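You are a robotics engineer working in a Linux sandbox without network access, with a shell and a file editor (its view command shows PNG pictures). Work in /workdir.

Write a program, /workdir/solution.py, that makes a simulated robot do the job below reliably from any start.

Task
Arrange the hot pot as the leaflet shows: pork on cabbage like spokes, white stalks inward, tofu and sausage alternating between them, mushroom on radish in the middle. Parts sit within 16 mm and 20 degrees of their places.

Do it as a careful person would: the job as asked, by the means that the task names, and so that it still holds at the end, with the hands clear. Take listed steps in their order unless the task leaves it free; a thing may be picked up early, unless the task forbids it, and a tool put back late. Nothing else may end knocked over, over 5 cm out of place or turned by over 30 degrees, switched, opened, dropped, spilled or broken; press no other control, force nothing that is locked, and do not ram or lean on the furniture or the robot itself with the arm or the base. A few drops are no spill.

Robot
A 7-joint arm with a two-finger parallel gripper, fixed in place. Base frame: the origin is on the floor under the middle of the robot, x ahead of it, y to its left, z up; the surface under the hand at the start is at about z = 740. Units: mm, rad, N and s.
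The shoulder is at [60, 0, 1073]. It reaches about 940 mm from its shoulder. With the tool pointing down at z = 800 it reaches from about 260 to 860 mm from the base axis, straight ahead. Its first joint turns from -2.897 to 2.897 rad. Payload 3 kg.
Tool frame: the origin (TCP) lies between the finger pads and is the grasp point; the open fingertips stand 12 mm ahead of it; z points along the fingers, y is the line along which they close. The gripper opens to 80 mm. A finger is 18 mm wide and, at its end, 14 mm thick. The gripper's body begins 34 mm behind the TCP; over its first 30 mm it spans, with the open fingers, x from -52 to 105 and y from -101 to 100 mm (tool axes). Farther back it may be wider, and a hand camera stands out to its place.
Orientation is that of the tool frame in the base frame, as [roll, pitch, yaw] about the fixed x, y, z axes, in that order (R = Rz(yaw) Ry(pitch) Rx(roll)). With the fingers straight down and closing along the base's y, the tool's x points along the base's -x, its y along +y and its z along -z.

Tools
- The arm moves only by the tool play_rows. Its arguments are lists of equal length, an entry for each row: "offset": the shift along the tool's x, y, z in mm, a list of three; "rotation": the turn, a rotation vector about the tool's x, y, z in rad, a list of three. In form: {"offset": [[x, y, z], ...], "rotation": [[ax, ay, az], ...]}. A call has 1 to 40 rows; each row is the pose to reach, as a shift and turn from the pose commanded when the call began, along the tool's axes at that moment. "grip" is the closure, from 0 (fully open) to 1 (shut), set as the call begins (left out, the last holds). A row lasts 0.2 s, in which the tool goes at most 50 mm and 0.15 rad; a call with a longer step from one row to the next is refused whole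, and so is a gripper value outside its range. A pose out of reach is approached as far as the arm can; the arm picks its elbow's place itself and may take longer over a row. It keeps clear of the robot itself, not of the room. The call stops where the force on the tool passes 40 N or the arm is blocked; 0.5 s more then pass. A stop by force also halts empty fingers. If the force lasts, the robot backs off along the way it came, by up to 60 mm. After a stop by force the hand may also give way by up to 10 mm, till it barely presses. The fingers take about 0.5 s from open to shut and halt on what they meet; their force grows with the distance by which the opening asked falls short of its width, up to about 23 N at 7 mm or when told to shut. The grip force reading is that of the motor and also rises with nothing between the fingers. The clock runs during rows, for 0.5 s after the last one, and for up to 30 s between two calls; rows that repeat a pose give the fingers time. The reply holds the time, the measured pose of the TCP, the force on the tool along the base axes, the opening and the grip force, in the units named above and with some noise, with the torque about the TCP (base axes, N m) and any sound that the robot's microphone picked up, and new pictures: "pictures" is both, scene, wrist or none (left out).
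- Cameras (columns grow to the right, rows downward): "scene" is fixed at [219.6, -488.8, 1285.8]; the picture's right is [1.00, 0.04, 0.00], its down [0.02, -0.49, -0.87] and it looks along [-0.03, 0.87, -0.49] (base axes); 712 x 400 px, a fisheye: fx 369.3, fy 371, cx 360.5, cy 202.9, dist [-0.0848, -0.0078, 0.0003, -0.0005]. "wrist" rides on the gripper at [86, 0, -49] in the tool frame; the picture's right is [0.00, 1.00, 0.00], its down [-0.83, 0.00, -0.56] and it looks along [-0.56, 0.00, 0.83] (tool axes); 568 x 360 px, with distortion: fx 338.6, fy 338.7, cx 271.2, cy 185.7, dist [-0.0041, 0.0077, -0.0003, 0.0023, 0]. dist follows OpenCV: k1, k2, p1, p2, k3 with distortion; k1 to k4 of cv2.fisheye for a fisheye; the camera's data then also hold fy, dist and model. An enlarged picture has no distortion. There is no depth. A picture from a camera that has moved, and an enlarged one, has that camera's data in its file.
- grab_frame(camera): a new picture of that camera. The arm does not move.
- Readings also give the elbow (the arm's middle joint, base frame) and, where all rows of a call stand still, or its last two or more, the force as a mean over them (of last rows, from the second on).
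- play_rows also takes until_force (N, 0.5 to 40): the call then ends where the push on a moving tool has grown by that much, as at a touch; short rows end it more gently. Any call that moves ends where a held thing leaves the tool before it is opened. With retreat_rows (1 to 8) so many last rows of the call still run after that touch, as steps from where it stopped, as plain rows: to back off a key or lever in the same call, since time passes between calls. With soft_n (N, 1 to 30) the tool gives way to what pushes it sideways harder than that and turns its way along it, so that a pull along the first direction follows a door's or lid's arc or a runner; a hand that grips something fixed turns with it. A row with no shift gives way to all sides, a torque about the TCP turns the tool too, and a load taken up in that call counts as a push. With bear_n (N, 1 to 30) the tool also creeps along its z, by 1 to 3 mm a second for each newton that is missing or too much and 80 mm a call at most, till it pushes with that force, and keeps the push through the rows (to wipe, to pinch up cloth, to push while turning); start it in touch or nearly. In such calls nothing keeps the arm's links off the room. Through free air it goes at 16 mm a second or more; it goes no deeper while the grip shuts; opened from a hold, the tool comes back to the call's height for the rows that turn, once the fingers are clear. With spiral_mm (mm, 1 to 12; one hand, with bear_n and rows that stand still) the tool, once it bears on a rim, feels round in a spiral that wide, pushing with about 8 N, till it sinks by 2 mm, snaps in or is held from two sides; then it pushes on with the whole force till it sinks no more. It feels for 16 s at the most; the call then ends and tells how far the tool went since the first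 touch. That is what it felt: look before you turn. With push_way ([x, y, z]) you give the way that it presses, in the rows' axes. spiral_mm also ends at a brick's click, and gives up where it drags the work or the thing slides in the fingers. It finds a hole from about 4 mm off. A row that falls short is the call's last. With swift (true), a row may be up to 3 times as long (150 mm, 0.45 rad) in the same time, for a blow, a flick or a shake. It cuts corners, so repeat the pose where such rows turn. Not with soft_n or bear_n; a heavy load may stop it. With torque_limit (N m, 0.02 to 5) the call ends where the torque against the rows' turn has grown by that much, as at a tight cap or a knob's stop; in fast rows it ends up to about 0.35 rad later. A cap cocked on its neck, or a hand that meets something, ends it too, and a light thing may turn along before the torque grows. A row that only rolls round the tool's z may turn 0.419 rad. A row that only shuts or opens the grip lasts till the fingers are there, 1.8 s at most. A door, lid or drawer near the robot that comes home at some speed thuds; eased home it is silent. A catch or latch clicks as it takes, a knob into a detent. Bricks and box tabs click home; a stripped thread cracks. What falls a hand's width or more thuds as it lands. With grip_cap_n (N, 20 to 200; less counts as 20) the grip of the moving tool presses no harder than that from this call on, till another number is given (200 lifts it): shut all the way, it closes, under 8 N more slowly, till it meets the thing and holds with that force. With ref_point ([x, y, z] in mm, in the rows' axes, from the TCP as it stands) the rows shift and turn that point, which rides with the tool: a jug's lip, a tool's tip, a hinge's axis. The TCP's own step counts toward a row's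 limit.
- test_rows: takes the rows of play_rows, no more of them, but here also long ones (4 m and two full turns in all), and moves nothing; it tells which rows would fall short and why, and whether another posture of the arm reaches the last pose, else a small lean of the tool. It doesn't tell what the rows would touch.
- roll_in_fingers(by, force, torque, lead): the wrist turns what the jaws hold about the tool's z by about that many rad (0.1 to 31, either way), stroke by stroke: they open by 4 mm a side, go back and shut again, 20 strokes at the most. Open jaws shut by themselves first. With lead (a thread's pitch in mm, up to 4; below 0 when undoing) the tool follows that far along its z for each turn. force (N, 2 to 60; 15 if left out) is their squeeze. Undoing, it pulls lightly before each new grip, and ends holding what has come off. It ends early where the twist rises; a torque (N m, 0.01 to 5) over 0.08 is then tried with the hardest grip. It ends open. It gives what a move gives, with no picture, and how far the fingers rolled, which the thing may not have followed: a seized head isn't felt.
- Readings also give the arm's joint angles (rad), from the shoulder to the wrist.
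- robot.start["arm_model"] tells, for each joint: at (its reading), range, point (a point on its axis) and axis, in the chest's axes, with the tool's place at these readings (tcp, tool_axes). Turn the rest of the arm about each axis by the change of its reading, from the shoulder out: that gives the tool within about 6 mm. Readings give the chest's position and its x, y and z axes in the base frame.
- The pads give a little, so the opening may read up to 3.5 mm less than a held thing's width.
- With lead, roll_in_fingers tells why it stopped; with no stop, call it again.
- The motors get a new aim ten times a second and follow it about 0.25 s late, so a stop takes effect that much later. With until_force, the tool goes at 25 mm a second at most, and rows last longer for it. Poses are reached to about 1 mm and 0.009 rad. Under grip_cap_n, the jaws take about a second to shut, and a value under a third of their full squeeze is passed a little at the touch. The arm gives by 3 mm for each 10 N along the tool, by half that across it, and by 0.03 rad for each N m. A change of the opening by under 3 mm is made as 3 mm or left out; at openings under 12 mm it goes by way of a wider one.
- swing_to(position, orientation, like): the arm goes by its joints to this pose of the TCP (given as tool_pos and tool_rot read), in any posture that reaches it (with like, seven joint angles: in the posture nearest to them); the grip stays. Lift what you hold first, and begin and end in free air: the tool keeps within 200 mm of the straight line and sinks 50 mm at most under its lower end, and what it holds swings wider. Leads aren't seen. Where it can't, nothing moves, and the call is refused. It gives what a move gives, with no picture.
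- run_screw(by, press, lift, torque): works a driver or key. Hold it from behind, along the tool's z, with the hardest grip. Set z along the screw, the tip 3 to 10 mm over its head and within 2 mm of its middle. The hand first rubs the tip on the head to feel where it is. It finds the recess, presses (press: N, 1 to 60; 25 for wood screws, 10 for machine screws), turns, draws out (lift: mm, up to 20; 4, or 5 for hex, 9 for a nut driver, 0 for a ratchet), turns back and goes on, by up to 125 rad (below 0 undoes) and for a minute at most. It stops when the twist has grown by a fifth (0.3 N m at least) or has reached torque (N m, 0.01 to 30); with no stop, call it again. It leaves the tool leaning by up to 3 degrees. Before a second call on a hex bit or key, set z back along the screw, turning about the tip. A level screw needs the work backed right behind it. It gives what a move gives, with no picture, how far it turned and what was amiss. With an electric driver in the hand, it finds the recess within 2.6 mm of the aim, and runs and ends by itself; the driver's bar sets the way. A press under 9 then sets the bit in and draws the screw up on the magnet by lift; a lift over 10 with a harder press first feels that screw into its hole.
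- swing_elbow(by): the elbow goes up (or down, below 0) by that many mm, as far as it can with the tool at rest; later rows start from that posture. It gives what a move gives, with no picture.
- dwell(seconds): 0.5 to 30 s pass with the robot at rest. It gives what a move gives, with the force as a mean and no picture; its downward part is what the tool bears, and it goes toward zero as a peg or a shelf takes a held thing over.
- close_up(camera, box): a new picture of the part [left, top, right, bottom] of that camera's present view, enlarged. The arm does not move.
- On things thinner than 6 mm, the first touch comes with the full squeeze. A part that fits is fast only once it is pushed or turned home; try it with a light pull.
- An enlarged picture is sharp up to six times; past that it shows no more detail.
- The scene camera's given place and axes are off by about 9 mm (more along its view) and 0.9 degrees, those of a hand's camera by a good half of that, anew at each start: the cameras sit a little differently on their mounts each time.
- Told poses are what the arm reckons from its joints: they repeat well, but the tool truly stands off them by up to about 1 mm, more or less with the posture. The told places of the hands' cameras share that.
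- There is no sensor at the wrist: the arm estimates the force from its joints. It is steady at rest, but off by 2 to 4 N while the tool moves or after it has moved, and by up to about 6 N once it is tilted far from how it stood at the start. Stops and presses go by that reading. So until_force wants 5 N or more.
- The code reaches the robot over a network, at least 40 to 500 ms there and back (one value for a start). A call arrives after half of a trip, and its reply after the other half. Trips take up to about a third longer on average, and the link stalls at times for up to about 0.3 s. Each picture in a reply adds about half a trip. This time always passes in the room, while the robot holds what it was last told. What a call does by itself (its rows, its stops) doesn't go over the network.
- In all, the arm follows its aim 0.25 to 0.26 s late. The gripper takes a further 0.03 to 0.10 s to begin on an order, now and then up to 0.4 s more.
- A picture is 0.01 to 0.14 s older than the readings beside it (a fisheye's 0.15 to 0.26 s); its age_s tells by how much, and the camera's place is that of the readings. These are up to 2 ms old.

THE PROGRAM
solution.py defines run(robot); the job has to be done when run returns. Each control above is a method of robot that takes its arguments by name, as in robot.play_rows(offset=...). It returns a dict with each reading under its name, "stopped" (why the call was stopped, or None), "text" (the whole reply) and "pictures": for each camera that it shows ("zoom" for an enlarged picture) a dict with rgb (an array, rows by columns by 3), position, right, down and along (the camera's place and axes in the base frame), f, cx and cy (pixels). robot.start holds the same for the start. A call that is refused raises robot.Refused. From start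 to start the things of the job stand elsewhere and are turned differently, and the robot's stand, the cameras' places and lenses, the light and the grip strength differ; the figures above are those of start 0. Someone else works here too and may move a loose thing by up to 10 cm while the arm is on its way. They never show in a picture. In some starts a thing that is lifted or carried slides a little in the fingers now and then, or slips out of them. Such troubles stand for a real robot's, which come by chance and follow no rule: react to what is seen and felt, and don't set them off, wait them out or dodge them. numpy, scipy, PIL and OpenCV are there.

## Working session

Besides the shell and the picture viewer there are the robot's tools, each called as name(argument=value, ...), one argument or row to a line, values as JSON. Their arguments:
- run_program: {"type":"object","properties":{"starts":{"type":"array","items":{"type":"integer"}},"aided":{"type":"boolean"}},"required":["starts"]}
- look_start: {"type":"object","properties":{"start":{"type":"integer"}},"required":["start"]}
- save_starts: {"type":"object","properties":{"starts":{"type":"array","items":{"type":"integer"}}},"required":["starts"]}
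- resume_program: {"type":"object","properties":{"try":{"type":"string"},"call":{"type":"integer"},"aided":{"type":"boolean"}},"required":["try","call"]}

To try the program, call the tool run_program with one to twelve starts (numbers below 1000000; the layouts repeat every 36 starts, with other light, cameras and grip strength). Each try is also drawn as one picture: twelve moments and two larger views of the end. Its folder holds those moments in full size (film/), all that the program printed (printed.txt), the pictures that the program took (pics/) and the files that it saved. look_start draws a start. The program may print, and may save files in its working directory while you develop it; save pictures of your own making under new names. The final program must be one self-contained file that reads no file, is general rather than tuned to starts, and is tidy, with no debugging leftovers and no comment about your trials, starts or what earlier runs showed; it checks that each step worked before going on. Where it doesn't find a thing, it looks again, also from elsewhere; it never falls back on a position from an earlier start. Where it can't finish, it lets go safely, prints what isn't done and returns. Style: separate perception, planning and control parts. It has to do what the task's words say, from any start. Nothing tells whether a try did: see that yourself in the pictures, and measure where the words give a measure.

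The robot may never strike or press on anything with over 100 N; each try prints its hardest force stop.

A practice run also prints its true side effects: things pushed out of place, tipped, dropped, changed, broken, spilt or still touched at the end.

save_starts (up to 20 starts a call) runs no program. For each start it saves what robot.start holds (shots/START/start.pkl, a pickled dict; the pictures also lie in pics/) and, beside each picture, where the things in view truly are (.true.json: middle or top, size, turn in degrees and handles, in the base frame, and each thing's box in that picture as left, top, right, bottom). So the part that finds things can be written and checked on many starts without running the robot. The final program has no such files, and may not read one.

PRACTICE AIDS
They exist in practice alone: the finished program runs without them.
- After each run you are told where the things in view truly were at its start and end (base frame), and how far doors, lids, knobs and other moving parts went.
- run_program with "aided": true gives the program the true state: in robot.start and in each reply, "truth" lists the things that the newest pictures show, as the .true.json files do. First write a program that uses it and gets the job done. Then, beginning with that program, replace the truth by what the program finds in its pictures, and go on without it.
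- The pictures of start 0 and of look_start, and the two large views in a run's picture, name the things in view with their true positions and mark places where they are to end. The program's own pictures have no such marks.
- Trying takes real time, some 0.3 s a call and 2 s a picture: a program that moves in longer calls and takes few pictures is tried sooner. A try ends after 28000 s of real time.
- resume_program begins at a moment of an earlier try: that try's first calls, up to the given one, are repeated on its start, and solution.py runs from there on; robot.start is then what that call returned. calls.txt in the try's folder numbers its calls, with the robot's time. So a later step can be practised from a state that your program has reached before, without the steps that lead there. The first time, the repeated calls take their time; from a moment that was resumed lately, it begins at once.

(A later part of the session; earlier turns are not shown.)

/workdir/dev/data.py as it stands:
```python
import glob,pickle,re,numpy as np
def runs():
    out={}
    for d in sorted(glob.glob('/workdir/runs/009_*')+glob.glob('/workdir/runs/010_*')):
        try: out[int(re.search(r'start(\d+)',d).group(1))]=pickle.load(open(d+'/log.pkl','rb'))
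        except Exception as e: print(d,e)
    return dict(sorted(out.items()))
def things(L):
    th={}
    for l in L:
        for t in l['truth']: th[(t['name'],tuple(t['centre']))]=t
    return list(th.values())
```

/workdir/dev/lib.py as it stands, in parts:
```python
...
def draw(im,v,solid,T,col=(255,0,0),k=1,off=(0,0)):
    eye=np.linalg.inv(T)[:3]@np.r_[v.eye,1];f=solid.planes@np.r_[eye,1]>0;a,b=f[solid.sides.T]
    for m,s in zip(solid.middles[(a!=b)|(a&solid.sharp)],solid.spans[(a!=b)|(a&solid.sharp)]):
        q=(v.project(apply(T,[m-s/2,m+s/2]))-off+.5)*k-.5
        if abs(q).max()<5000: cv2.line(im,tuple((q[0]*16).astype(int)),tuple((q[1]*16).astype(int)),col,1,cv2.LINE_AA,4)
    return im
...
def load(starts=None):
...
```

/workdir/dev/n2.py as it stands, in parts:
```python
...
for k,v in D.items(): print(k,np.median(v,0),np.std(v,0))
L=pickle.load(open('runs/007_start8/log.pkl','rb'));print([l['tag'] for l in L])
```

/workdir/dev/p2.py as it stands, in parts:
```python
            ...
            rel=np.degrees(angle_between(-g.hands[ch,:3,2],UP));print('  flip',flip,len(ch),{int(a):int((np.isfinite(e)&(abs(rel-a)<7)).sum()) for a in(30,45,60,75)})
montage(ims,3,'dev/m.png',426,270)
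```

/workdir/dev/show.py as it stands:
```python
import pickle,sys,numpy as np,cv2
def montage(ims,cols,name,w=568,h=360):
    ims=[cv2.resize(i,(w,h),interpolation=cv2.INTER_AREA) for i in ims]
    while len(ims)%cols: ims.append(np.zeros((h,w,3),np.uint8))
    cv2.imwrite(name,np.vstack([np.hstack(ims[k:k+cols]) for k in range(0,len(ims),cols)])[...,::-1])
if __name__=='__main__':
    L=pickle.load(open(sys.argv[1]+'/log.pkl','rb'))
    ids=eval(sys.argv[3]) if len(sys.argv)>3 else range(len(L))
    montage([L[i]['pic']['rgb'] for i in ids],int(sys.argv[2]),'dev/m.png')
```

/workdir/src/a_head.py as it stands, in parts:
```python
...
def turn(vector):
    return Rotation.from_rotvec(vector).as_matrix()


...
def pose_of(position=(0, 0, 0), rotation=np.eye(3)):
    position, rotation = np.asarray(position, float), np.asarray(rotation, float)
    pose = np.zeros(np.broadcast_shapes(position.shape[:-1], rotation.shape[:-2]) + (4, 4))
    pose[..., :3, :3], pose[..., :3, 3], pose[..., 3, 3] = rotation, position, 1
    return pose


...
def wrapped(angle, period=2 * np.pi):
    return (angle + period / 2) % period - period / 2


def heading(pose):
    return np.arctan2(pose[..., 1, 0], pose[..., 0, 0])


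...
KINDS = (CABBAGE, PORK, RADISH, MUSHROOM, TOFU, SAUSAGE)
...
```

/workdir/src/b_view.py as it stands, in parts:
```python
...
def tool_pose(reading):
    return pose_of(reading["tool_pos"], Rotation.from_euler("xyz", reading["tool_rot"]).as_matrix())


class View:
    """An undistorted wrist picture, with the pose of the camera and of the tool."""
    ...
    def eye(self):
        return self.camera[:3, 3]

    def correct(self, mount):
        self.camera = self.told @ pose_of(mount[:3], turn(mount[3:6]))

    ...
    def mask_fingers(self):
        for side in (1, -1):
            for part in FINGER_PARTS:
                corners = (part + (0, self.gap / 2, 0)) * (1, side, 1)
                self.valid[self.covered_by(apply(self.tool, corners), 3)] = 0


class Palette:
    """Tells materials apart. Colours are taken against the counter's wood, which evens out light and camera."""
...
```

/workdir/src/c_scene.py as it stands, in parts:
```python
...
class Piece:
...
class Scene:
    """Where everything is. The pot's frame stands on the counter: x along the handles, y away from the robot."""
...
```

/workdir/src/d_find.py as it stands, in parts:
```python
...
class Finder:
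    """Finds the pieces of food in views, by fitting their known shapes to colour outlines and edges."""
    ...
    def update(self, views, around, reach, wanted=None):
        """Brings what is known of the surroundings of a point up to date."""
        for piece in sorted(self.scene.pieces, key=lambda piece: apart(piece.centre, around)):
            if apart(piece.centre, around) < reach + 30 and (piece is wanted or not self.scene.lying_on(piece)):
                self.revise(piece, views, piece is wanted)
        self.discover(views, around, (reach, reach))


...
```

```bash
cd /workdir; awk '$1>1000' runs/011_start1/log.txt | grep -v -e elbow -e confirm -e fingers -e feel | sed 's/the commanded pose.*//; s/(1 is at the shoulder)//; s/; another posture.*//' | cut -c1-200 | head -60
cat > dev/rl.py <<'E'
from lib import *
K={k.name:k for k in KINDS}
class Run:
    def __init__(s,d):
        d=sorted(glob.glob('/workdir/runs/'+d))[-1];s.d=d;s.D=D=pickle.load(open(d+'/log.pkl','rb'));s.L=D['views']
        s.P=Palette.__new__(Palette);s.P.__dict__=D['palette'];s.S=Scene(D['scene']['pot']);s.S.__dict__.update(D['scene']);s.F=Finder(s.S,s.P)
    def view(s,n):
        l=s.L[n];v=View(dict(l['pic'],rgb=cv2.imdecode(l['jpg'],1)),l['tool'],l['gap']);v.correct(s.D['mount']);v.mask_fingers();return v
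    def at(s,n):
        s.S.pieces=[Piece(K[k],T.copy(),q,c) for k,T,q,c in (s.L[n]['pieces'] or [] if n<len(s.L) else s.D['end'])];return s.S.pieces
    def drawn(s,n,m=None):
        v=s.view(n);im=v.rgb.copy()
        for p in s.at(n if m is None else m): draw(im,v,p.kind.solid,p.pose)
        cv2.putText(im,str(n),(5,20),0,.6,(0,0,255),2);return im
E
cat > dev/t2.py <<'E'
from rl import *
R=Run('011_start3');M=None
for n,l in enumerate(R.L):
    v=View(dict(l['pic'],rgb=np.zeros((8,8,3),np.uint8)),l['tool'],80);X=np.linalg.inv(v.tool)@v.told
    if M is None: M=X
    d=np.linalg.norm((v.told@np.linalg.inv(M))[:3,3]-v.tool[:3,3])
    if d>.7: print(n,l['by'],d.round(1),end='; ')
E
python3 dev/t2.py; sed -n '55,64p' runs/011_start3/calls.txt | cut -c1-250
```

```text
1001.9   test_rows no: row 6, 7, 8 (row 6: joint 2, 7 at its end ; short by 18.0 mm and 1.187 rad
1001.9   test_rows no: row 6, 7, 8 (row 6: joint 2, 7 at its end ; short by 8.0 mm and 1.292 rad
1001.9 SETBACK lay the pork did not come along
1003.7 FILL pork at 240 degrees try 5 call 733 cpu 165
1012.0   look [160, 161] *por(728,2,755 y-50 t17 q0.82)d68
1012.0   test_rows no: row 6, 7, 8, 9 (row 6: joint 7 at its end ; short by 21.0 mm and 1.641 rad
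1012.0   test_rows no: row 7, 8, 9, 10 (row 7: joint 7 at its end ; short by 8.0 mm and 1.798 rad
1012.0   test_rows no: row 6, 7, 8 (row 6: joint 7 at its end ; short by 5.0 mm and 1.309 rad
1012.0   test_rows no: row 7, 8, 9, 10 (row 7: joint 7 at its end ; short by 30.0 mm and 1.606 rad
1012.0   test_rows no: row 7, 8, 9, 10, 11 (row 7: joint 2, 7 at its end ; short by 22.0 mm and 1.676 rad
1012.0   test_rows no: row 7, 8, 9, 10, 11 (row 7: joint 2, 7 at its end ; short by 7.0 mm and 1.868 rad
1012.0   test_rows no: row 6, 7, 8 (row 6: joint 7 at its end ; short by 5.0 mm and 1.361 rad
1012.0   test_rows no: row 7, 8, 9, 10 (row 7: joint 2, 7 at its end ; short by 30.0 mm and 1.623 rad
1012.0   test_rows no: row 7, 8, 9, 10, 11 (row 7: joint 2, 7 at its end ; short by 22.0 mm and 1.658 rad
1012.0   test_rows no: row 7, 8, 9, 10, 11 (row 7: joint 2, 7 at its end ; short by 9.0 mm and 1.833 rad
1012.0   test_rows no: row 7, 8, 9, 10 (row 7: joint 2, 7 at its end ; short by 24.0 mm and 1.658 rad
1012.0   test_rows no: row 7, 8, 9, 10 (row 7: joint 7 at its end ; short by 11.0 mm and 1.815 rad
1012.0   test_rows no: row 8, 9, 10, 11, 12 (row 8: joint 2, 7 at its end ; short by 22.0 mm and 1.745 rad
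1012.0   test_rows no: row 8, 9, 10, 11, 12 (row 8: joint 2, 7 at its end ; short by 9.0 mm and 1.92 rad
1012.0   test_rows no: row 6, 7, 8 (row 6: joint 7 at its end ; short by 5.0 mm and 1.239 rad
1012.0   test_rows no: row 7, 8, 9, 10 (row 7: joint 7 at its end ; short by 30.0 mm and 1.553 rad
1012.0   test_rows no: row 7, 8, 9, 10 (row 7: joint 2, 7 at its end ; short by 24.0 mm and 1.693 rad
1012.0   test_rows no: row 7, 8, 9, 10 (row 7: joint 7 at its end ; short by 11.0 mm and 1.885 rad
1012.0   test_rows no: row 6, 7, 8, 9 (row 6: joint 7 at its end ; short by 20.0 mm and 1.553 rad
1012.0   test_rows no: row 6, 7, 8, 9 (row 6: joint 7 at its end ; short by 7.0 mm and 1.745 rad
1012.0   test_rows no: row 9, 10, 11, 12, 13 (row 9: joint 2, 7 at its end ; short by 18.0 mm and 1.553 rad
1012.0   test_rows no: row 9, 10, 11, 12, 13 (row 9: joint 2, 7 at its end ; short by 8.0 mm and 1.833 rad
1012.0   no move por(728,2,755 y-50 t17 q0.82) play 7.5 0.2
1012.0   move ASIDE g [8.4 0.  8.2] op 46 lean 5/10 tw -1.6/-1.8 to [644.8  15.1 761.9] r 675
1024.2   STOPPED stopped in row 1: the held thing left the tool; 
1041.4   look [164, 165] *por(644,17,758 y-62 t0 q0.86)d4
1041.4 FILL pork at 240 degrees try 6 call 792 cpu 170
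1048.8   look [166, 167] *por(644,17,758 y-61 t0 q0.86)d0
1048.8   test_rows no: row 7, 8, 9 (row 7: joint 7 at its end ; short by 13.0 mm and 1.239 rad
1048.8   test_rows no: row 7, 8, 9 (row 7: joint 7 at its end ; short by 5.0 mm and 1.344 rad
1048.8   move g [-18.   0.   9.] op 46 lean 0/0 tw 1.2/-1.4 to [340.9 333.5 769.1] r 577
1059.9   STOPPED stopped in row 1: the held thing left the tool; 
1078.3   look [170, 171] *por(339,336,768 y-166 t0 q0.85)d3
1078.3 FILL pork at 300 degrees try 0 call 825 cpu 174
1088.1   look [172, 173] *sau(443,259,756 y149 t0 q0.93)d0
1088.1   move ASIDE g [-2.3 -4.  11.2] op 41 lean 15/10 tw -0.9/-1.6 to [554.5 128.9 764.4] r 467
1117.3   look [176, 177] *sau(555,130,762 y16 t0 q0.94)d2
1117.3 FILL sausage at 330 degrees try 3 call 854 cpu 182
1125.1   look [178, 179] *sau(555,130,762 y-58 t0 q0.93)d0
1125.1   move g [ 4.   0.  12.5] op 48 lean 0/2 tw -2.0/-0.7 to [447.1 259.5 757.5] r 513
1152.2   look [182, 183] *sau(446,260,756 y-107 t0 q0.98)d2
1152.2 FILL pork at 300 degrees try 1 call 883 cpu 188
1164.3   look [184, 185] *por(637,-100,746 y-24 t0 q0.71)d76
1164.3   no move por(637,-100,746 y-24 t0 q0.71) play 7.5 0.2
1164.3   move ASIDE g [0. 0. 9.] op 77 lean 0/0 tw 0.5/0.8 to [633.2 -18.6 759. ] r 585
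1178.9   STOPPED stopped in row 1: the held thing left the tool; 
1179.7 SETBACK follow the arm did not get there (stopped in row 1: the held thing left the tool; 
1182.0 FILL pork at 300 degrees try 2 call 900 cpu 194
1190.5   look [187, 188] *sau(447,261,756 y-109 t0 q0.97)d0
1190.5   move ASIDE g [-3.5  2.  12.5] op 41 lean 0/0 tw -0.7/1.6 to [554.6 128.8 763. ] r 470
1206.7   STOPPED stopped in row 12: the force on the tool changed by as much as was asked; 
1219.7   look [191, 192] *sau(553,128,762 y-70 t0 q0.95)d2
1219.7 FILL sausage at 330 degrees try 4 call 929 cpu 200
1227.9   look [193, 194] *sau(553,128,762 y-70 t0 q0.94)d0
1227.9   move g [ 0.2 -0.3 12.5] op 48 lean 8/9 tw -1.7/2.0 to [444.5 259.8 757.3] r 509
2 view_from_above 0.9; 3 view_from_above 0.7; 4 view_from_above 1.8; 5 view_from_above 1.9; 6 view_from_above 1.2; 7 view_from_above 1.2; 8 view_from_above 1.4; 9 view_from_above 1.0; 10 view_from_above 0.8; 11 look 0.7; 12 look 2.0; 14 lay 1.0; 15 look 1.7; 16 look 2.4; 17 look 3.1; 18 look 1.6; 19 take 1.0; 20 look 0.8; 21 look 2.2; 22 take 2.4; 23 lay 2.0; 24 look 2.1; 26 look 1.4; 27 look 2.7; 28 take 1.0; 29 lay 1.5; 31 look 2.2; 32 look 2.4; 33 look 1.6; 34 take 0.7; 35 lay 1.4; 36 look 1.3; 37 look 2.3; 38 look 2.9; 39 look 1.9; 40 take 2.4; 41 look 2.1; 42 look 1.6; 43 take 1.4; 44 lay 2.3; 45 look 2.0; 47 look 1.0; 48 look 2.6; 49 take 0.7; 50 lay 2.4; 51 look 2.2; 52 look 1.6; 53 look 2.0; 54 look 2.6; 55 take 2.7; 56 lay 1.5; 57 look 1.6; 58 look 2.5; 59 look 2.0; 60 look 1.2; 61 take 1.6; 62 lay 2.2; 63 look 2.4; 65 look 1.0; 66 look 1.5; 68 lay 1.4; 69 look 2.0; 70 look 2.6; 71 look 2.0; 72 look 1.0; 73 look 1.2; 74 look 2.2; 75 take 0.8; 76 lay 1.9; 77 look 1.6; 78 look 0.9; 79 look 1.2; 80 look 1.6; 83 look 0.9; 84 look 2.1; 85 look 1.7; 87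 take 1.1; 88 lay 1.6; 89 look 1.1; 90 look 2.4; 91 look 1.8; 93 take 2.6; 94 lay 2.0; 95 look 2.0; 97 look 0.9; 100 look 1.1; 101 take 0.8; 102 lay 1.2; 103 look 1.1; 104 look 1.4; 105 look 1.1; 106 look 0.8; 107 take 1.2; 110 look 2.0; 111 look 1.9; 112 look 0.8; 114 lay 1.7; 116 look 2.0; 117 look 3.0; 118 look 1.7; 119 take 2.2; 120 look 2.8; 121 look 2.4; 122 take 1.9; 125 look 2.1; 126 look 1.8; 127 look 0.8; 128 take 2.2; 129 look 2.1; 131 take 3.0; 132 lay 0.9; 133 look 1.1; 134 look 2.4; 135 look 1.2; 137 take 1.6; 138 lay 0.8; 139 look 0.8; 140 look 2.2; 141 look 0.8; 144 lay 1.3; 145 look 2.0; 146 look 2.6; 147 look 2.2; 148 look 0.8; 149 take 2.1; 150 look 1.2; 151 look 1.3; 152 take 2.1; 153 look 2.1; 155 take 0.9; 156 lay 0.8; 157 look 1.0; 158 look 2.5; 159 look 1.3; 160 look 0.7; 161 take 1.7; 162 lay 1.0; 164 look 2.0; 165 look 3.2; 167 take 1.0; 168 look 1.3; 169 look 1.3; 170 take 1.2; 171 lay 0.7; 172 look 0.8; 173 look 1.2; 174 look 1.3; 175 look 2.2; 55 117.2 s play_rows
56 117.6 s grab_frame
57 121.0 s test_rows
58 121.5 s test_rows
59 124.4 s play_rows
60 124.9 s grab_frame
61 129.4 s play_rows
62 131.3 s play_rows
63 131.8 s test_rows
64 134.3 s play_rows
```

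```bash
cd /workdir; cat > dev/t2.py <<'E'
from rl import *
R=Run('011_start3');Xs=[];prev=None
for n,l in enumerate(R.L[:60]):
    v=View(dict(l['pic'],rgb=np.zeros((8,8,3),np.uint8)),l['tool'],80);X=np.linalg.inv(v.tool)@v.told;Xs.append(X)
st=pickle.load(open(glob.glob('shots/3/start.pkl')[0],'rb')) if glob.glob('shots/3/start.pkl') else None
M=np.linalg.inv(tool_pose(st))@View(st['pictures']['wrist'],np.eye(4),80).told if st else Xs[0]
print(M)
for n in range(11,30):
    l=R.L[n];T=l['tool']@Xs[n]@np.linalg.inv(M);print(n,l['by'],(T-l['tool'])[:3,3],np.degrees(Rotation.from_matrix(T[:3,:3]@l['tool'][:3,:3].T).as_rotvec()),'moved',(l['tool']-R.L[n-1]['tool'])[:3,3].round(),np.degrees(wrapped(heading(l['tool'])-heading(R.L[n-1]['tool']))).round())
print(R.L[12]['pic'].keys(), R.L[12]['pic'].get('age_s'))
E
python3 dev/t2.py; ls shots; grep -n "grab_frame" -r dev/*.py | head -3; cat runs/011_start3/pics/056_wrist.json | head -c 900
```

```text
[[  0.    -0.83  -0.56  86.4 ]
 [  1.     0.    -0.    -1.12]
 [  0.    -0.56   0.83 -49.1 ]
 [  0.     0.     0.     1.  ]]
11 look [ 0.23 -0.28 -0.22] [-0.06 -0.21 -0.08] moved [ 271.  -29. -214.] 2.0
12 look [-1.46 -0.58  0.09] [ 0.02  0.09 -0.24] moved [ 32. -29.   1.] 90.0
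13 take [ 0.3  -0.58 -0.18] [-0.06  0.01  0.18] moved [ -1.  31. -49.] -128.0
14 lay [ 0.03 -0.2  -0.09] [-0.07  0.08 -0.27] moved [-174. -327.   -2.] 68.0
15 look [-0.82  0.08  0.09] [-0.01  0.1   0.08] moved [-30.  -9.  57.] -12.0
16 look [-1.81 -1.09 -0.21] [ 0.02  0.02 -0.15] moved [ 39. -20.   0.] 91.0
17 look [-1.99 -2.1   0.08] [ 0.27  0.11 -0.06] moved [ 15. 238.   3.] 17.0
18 look [-0.98  0.4  -0.12] [0.05 0.11 0.11] moved [-44.   4.   2.] -90.0
19 take [-0.04 -0.53 -0.16] [-0.02  0.09  0.09] moved [ 14.  24. -60.] -54.0
20 look [ 0.14 -0.22 -0.14] [-0.02 -0.01 -0.07] moved [-110.   30.   64.] 18.0
21 look [-1.62 -1.23 -0.15] [-0.03  0.13 -0.2 ] moved [ 16. -27.  -5.] 126.0
22 take [-1.19 -2.29  0.03] [-0.04  0.09 -0.17] moved [-21.  27. -60.] 46.0
23 lay [-1.79 -0.15  0.09] [-0.05  0.08  0.14] moved [ 120. -354.   -1.] -83.0
24 look [-1.22 -0.73 -0.45] [0.08 0.02 0.14] moved [ -9. -29.  57.] -17.0
25 look [ 0.15 -0.28 -0.12] [-0.03 -0.05  0.13] moved [-19.  40.  -1.] -90.0
26 look [-0.69  0.07 -0.28] [ 0.06 -0.01 -0.04] moved [ -4. 391.   5.] 54.0
27 look [-1.3  -1.9  -0.12] [ 0.01  0.08 -0.19] moved [43. -5. -0.] 91.0
28 take [-0.06  0.02  0.06] [ 0.04 -0.06 -0.07] moved [-19.  25. -60.] -135.0
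29 lay [-0.26 -1.17 -0.9 ] [-0.01 -0.04 -0.05] moved [  85. -377.    2.] -22.0
dict_keys(['position', 'right', 'down', 'along', 'f', 'cx', 'cy', 'fy', 'dist', 'model', 'age_s']) 0.024
0
1
10
11
2
3
4
5
6
7
8
9
dev/e3.py:5:    A.go(look([*(c-330*U+V*120),750],300,psi,np.radians(15)));r=robot.grab_frame(camera='wrist')
dev/mv.py:33:        r=s.r.grab_frame(camera=cam) if box is None else s.r.close_up(camera=cam,box=box)cat: runs/011_start3/pics/056_wrist.json: No such file or directory
```

```bash
cd /workdir; cat > dev/t2.py <<'E'
from rl import *
from scipy.optimize import least_squares
def fit(pairs,tag):
    T=np.array([a for a,b in pairs]);C=np.array([b for a,b in pairs])
    M0=pose_of((86,0,-49),np.array([[0,-.8275,-.5616],[1,0,0],[0,-.5616,.8275]]))
    def res(x):
        X=pose_of(x[:3],turn(x[3:6]/1000))@T@M0@pose_of(x[6:9],turn(x[9:]/1000));return np.c_[(X-C)[:,:3,3],200*Rotation.from_matrix(X[:,:3,:3]@C[:,:3,:3].transpose(0,2,1)).as_rotvec()].ravel()
    r=least_squares(res,np.zeros(12));print(tag,r.x[:3],r.x[3:6],r.x[6:9],r.x[9:],r.fun.reshape(-1,6).std(0))
Z=np.zeros((8,8,3),np.uint8)
for d in('011_start3','011_start1'):
    R=Run(d);fit([(l['tool'],View(dict(l['pic'],rgb=Z),0,80).told) for l in R.L],d)
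for s,L in list(runs().items())[:8]: fit([(tool_pose(l),View(dict(l['pic'],rgb=Z),0,80).told) for l in L[:-1]],s)
E
python3 dev/t2.py; python3 -c "
import pickle
for s in (1,2,3,5):
  st=pickle.load(open(f'shots/{s}/start.pkl','rb'));print(st['chest position'],st['chest axes'])
print(st.keys())"
```

```text
011_start3 [-1.04 -1.04  0.34] [ 0.06  0.54 -0.23] [-0.    0.01  0.12] [-0.45  0.33 -0.65] [0.35 0.36 0.29 0.29 0.24 0.52]
011_start1 [-0.94 -0.54  0.1 ] [-0.28 -0.26 -0.2 ] [ 0.01 -0.07  0.17] [-0.85  0.01 -0.88] [0.25 0.27 0.24 0.17 0.18 0.26]
1 [-0.97 -0.54 -0.02] [-0.19 -0.12  0.02] [-0.02 -0.02 -0.03] [-0.75 -0.08 -0.9 ] [0.31 0.25 0.25 0.22 0.19 0.27]
2 [-1.41  1.52 -0.12] [ 0.05  0.59 -0.07] [-0.04  0.14 -0.36] [-0.55  1.16 -0.92] [0.35 0.22 0.36 0.19 0.18 0.29]
3 [-1.14 -0.9   0.33] [0.26 0.54 0.17] [ 0.   -0.06  0.08] [-0.95 -0.14  0.36] [0.32 0.36 0.26 0.29 0.2  0.52]
5 [-1.13 -2.44  0.76] [-0.85  1.11 -0.08] [ 0.18 -0.02  0.11] [-0.18 -0.52  0.67] [0.28 0.3  0.2  0.22 0.25 0.51]
6 [-1.23 -0.37 -0.51] [-0.21 -0.34 -0.04] [-0.01  0.24 -0.31] [-1.02 -0.65  0.52] [0.34 0.3  0.3  0.19 0.23 0.31]
7 [-0.97  0.65  0.07] [-0.1   0.19 -0.04] [ 0.02  0.01 -0.03] [-0.87  0.17  0.73] [0.24 0.25 0.24 0.18 0.16 0.26]
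12 [ 0.58 -0.5  -0.11] [ 0.67 -0.53 -0.01] [-0.17 -0.01  0.18] [-1.34 -0.17  1.38] [0.24 0.26 0.37 0.24 0.33 0.37]
13 [-0.11  1.35  0.54] [ 0.13  0.42 -0.12] [ 0.02 -0.19  0.37] [-0.92  0.35 -0.06] [0.33 0.25 0.28 0.25 0.21 0.42]
[-0.1, -0.0, 1072.8] [[1.0, 0.0, 0.0], [0.0, 1.0, 0.0], [0.0, 0.0, 1.0]]
[0.0, 0.1, 1073.0] [[1.0, 0.0, 0.0], [0.0, 1.0, 0.0], [0.0, 0.0, 1.0]]
[0.1, 0.1, 1073.0] [[1.0, 0.0, 0.0], [0.0, 1.0, 0.0], [0.0, 0.0, 1.0]]
[-0.2, -0.0, 1072.9] [[1.0, 0.0, 0.0], [0.0, 1.0, 0.0], [0.0, 0.0, 1.0]]
dict_keys(['stopped', 'text', 'time_s', 'tool_pos', 'tool_rot', 'ft_force', 'moment', 'finger_gap', 'gripper_force', 'joint angles', 'elbow', 'chest position', 'chest axes', 'pictures', 'arm_model'])
```

```bash
cd /workdir; cat > dev/t3.py <<'E'
from rl import *
ims=[]
for d in sys.argv[1:]:
  R=Run(d)
  for n,l in enumerate(R.L):
    if l['by']!='lay': continue
    k,G,put=l['move'];v=R.view(n);im=draw(v.rgb.copy(),v,K[k].solid,v.tool@np.linalg.inv(G));cv2.putText(im,str(n),(130,170),0,.7,(0,0,255),2);ims.append(im[140:,120:440])
montage(ims[:24],5,'dev/m.png',320,220)
E
python3 dev/t3.py 011_start3
```

```text
(no output)
```

View /workdir/dev/m.png

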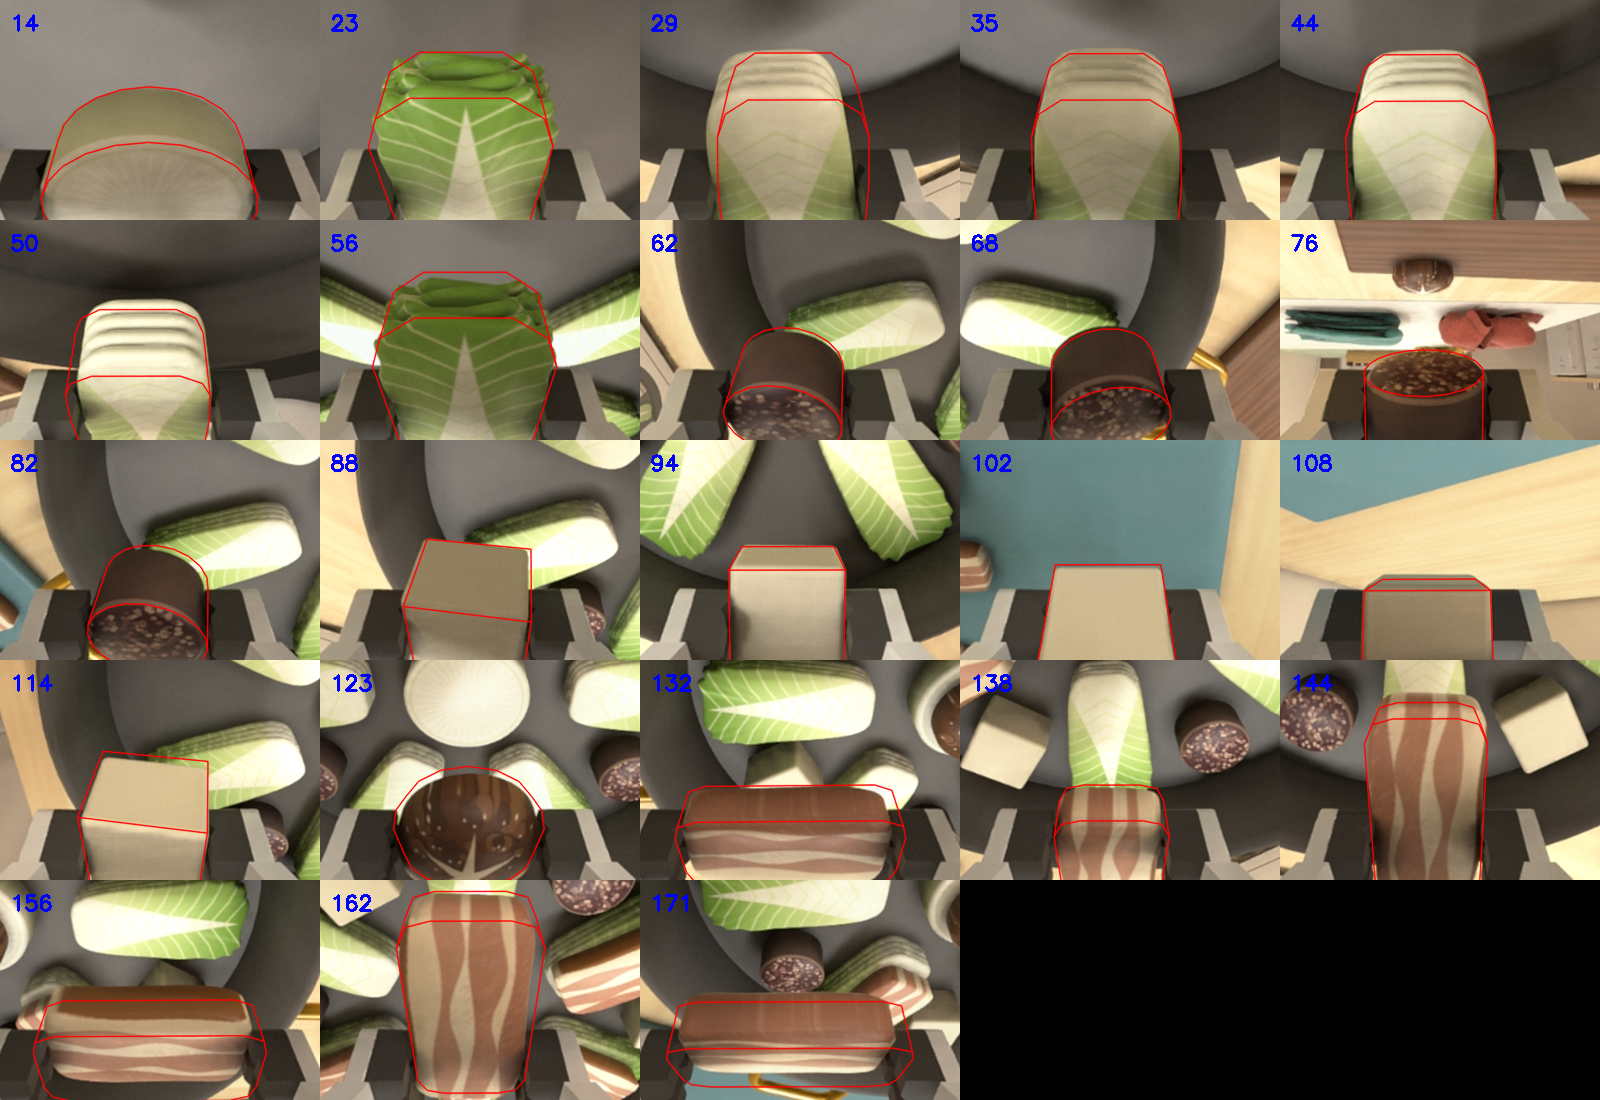

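```bash
cd /workdir; cat > dev/t3.py <<'E'
from rl import *
ims=[]
R=Run(sys.argv[1])
for n,l in enumerate(R.L):
    if l['by']!='lay': continue
    k,G,put=l['move'];v=R.view(n);im=draw(v.rgb.copy(),v,K[k].solid,v.tool@np.linalg.inv(G));cv2.putText(im,str(n),(130,170),0,.9,(0,0,255),2);ims.append(im[140:,120:440])
montage(ims[:28],7,'dev/m.png',200,138)
E
python3 dev/t3.py 011_start1; awk '$1>455 && $1<535' runs/011_start1/log.txt | grep -v -e elbow | cut -c1-140;  awk '$1>584 && $1<600' runs/011_start1/log.txt | cut -c1-140
```

```text
 459.9   look [79, 80] *sau(709,265,755 y-96 t26 q0.88)d1
 459.9   move g [ 0.6 -0.4 11.1] op 48 lean 9/17 tw 2.3/-1.0 to [444.3 259.8 757.4] r 704
 470.6   confirm 81 [ 0.1 -0.5  0. ]
 474.4   feel short 1.3 [-0.2  1.3 -0. ] F [1.0, 0.8, -1.9] grip 47.9 0.0 q3 -0.0
 475.6   fingers 31.5 -> 32.5 6.5N
 475.6   STOPPED stopped in row 4: the held thing left the tool; the commanded pose is now the measured one [-0.5, 0.6, -0.5]
 476.9 SETBACK lay the sausage did not come along
 477.9   fingers 38.9 -> 38.6 0.0N
 478.7 FILL sausage at 330 degrees try 1 call 331 cpu 93
 484.8   look [82, 83] *sau(706,274,755 y-65 t22 q0.99)d63
 484.8   move g [-0.2 -0.6 14.2] op 48 lean 11/14 tw 2.1/-1.1 to [445.4 259.8 757.9] r 706
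 494.2   confirm 84 [ 0.2 -0.2 -0. ]
 497.9   feel short 0.7 [-0.6 -0.  -0.2] F [0.3, 2.4, -0.9] grip 47.9 0.1 q3 -0.0
 498.7   fingers 31.5 -> 30.5 30.7N
 498.7   STOPPED stopped in row 1: the held thing left the tool; the commanded pose is now the measured one [0.0, 2.4, -0.9]
 499.1 SETBACK follow the arm did not get there (stopped in row 1: the held thing left the tool; the commanded pose is now the measured one)
 500.1   fingers 38.9 -> 39.5 0.0N
 501.5 FILL sausage at 330 degrees try 2 call 346 cpu 97
 507.2   look [85, 86] *sau(707,272,755 y-139 t23 q0.93)d2
 507.2   move g [ 0.3 -0.1  9.5] op 48 lean 16/10 tw 0.7/-1.1 to [444.3 260.3 757.5] r 705
 513.3   confirm 87 [ 0.1 -0.1 -0. ]
 517.4   feel short 1.3 [-0.1  1.1 -0.7] F [0.3, 0.5, -1.3] grip 47.6 0.1 q3 -0.2
 518.4   fingers 31.5 -> 32.8 4.8N
 526.7   feel short 0.5 [ 0.4 -0.2 -0. ] F [0.4, 1.5, -1.8] grip 32.8 4.9 q3 -0.5
 527.7   fingers 38.9 -> 38.9 0.1N
 584.3   feel short 0.6 [-0.3  0.1 -0.4] F [0.9, 1.3, -2.3] grip 46.8 0.1 q3 -0.4
 585.3   fingers 30.5 -> 32.5 9.3N
 585.3   STOPPED stopped in row 4: the held thing left the tool; the commanded pose is now the measured one [1.2, 0.9, -0.7]
 586.8 SETBACK lay the tofu did not come along
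 587.8   fingers 37.7 -> 37.8 0.0N
 588.8 FILL tofu at 150 degrees try 1 call 413 cpu 113
 588.8   elbow [0.632, 0.609, -0.38, 1.943, 0.178, 0.552, -0.724]
 594.8   look [100, 101] *tof(680,152,764 y-132 t0 q1.04)d54
 594.8   move g [-0.  -0.3 10.5] op 47 lean 8/9 tw -0.2/1.7 to [394.4 451.3 759.4] r 638
```

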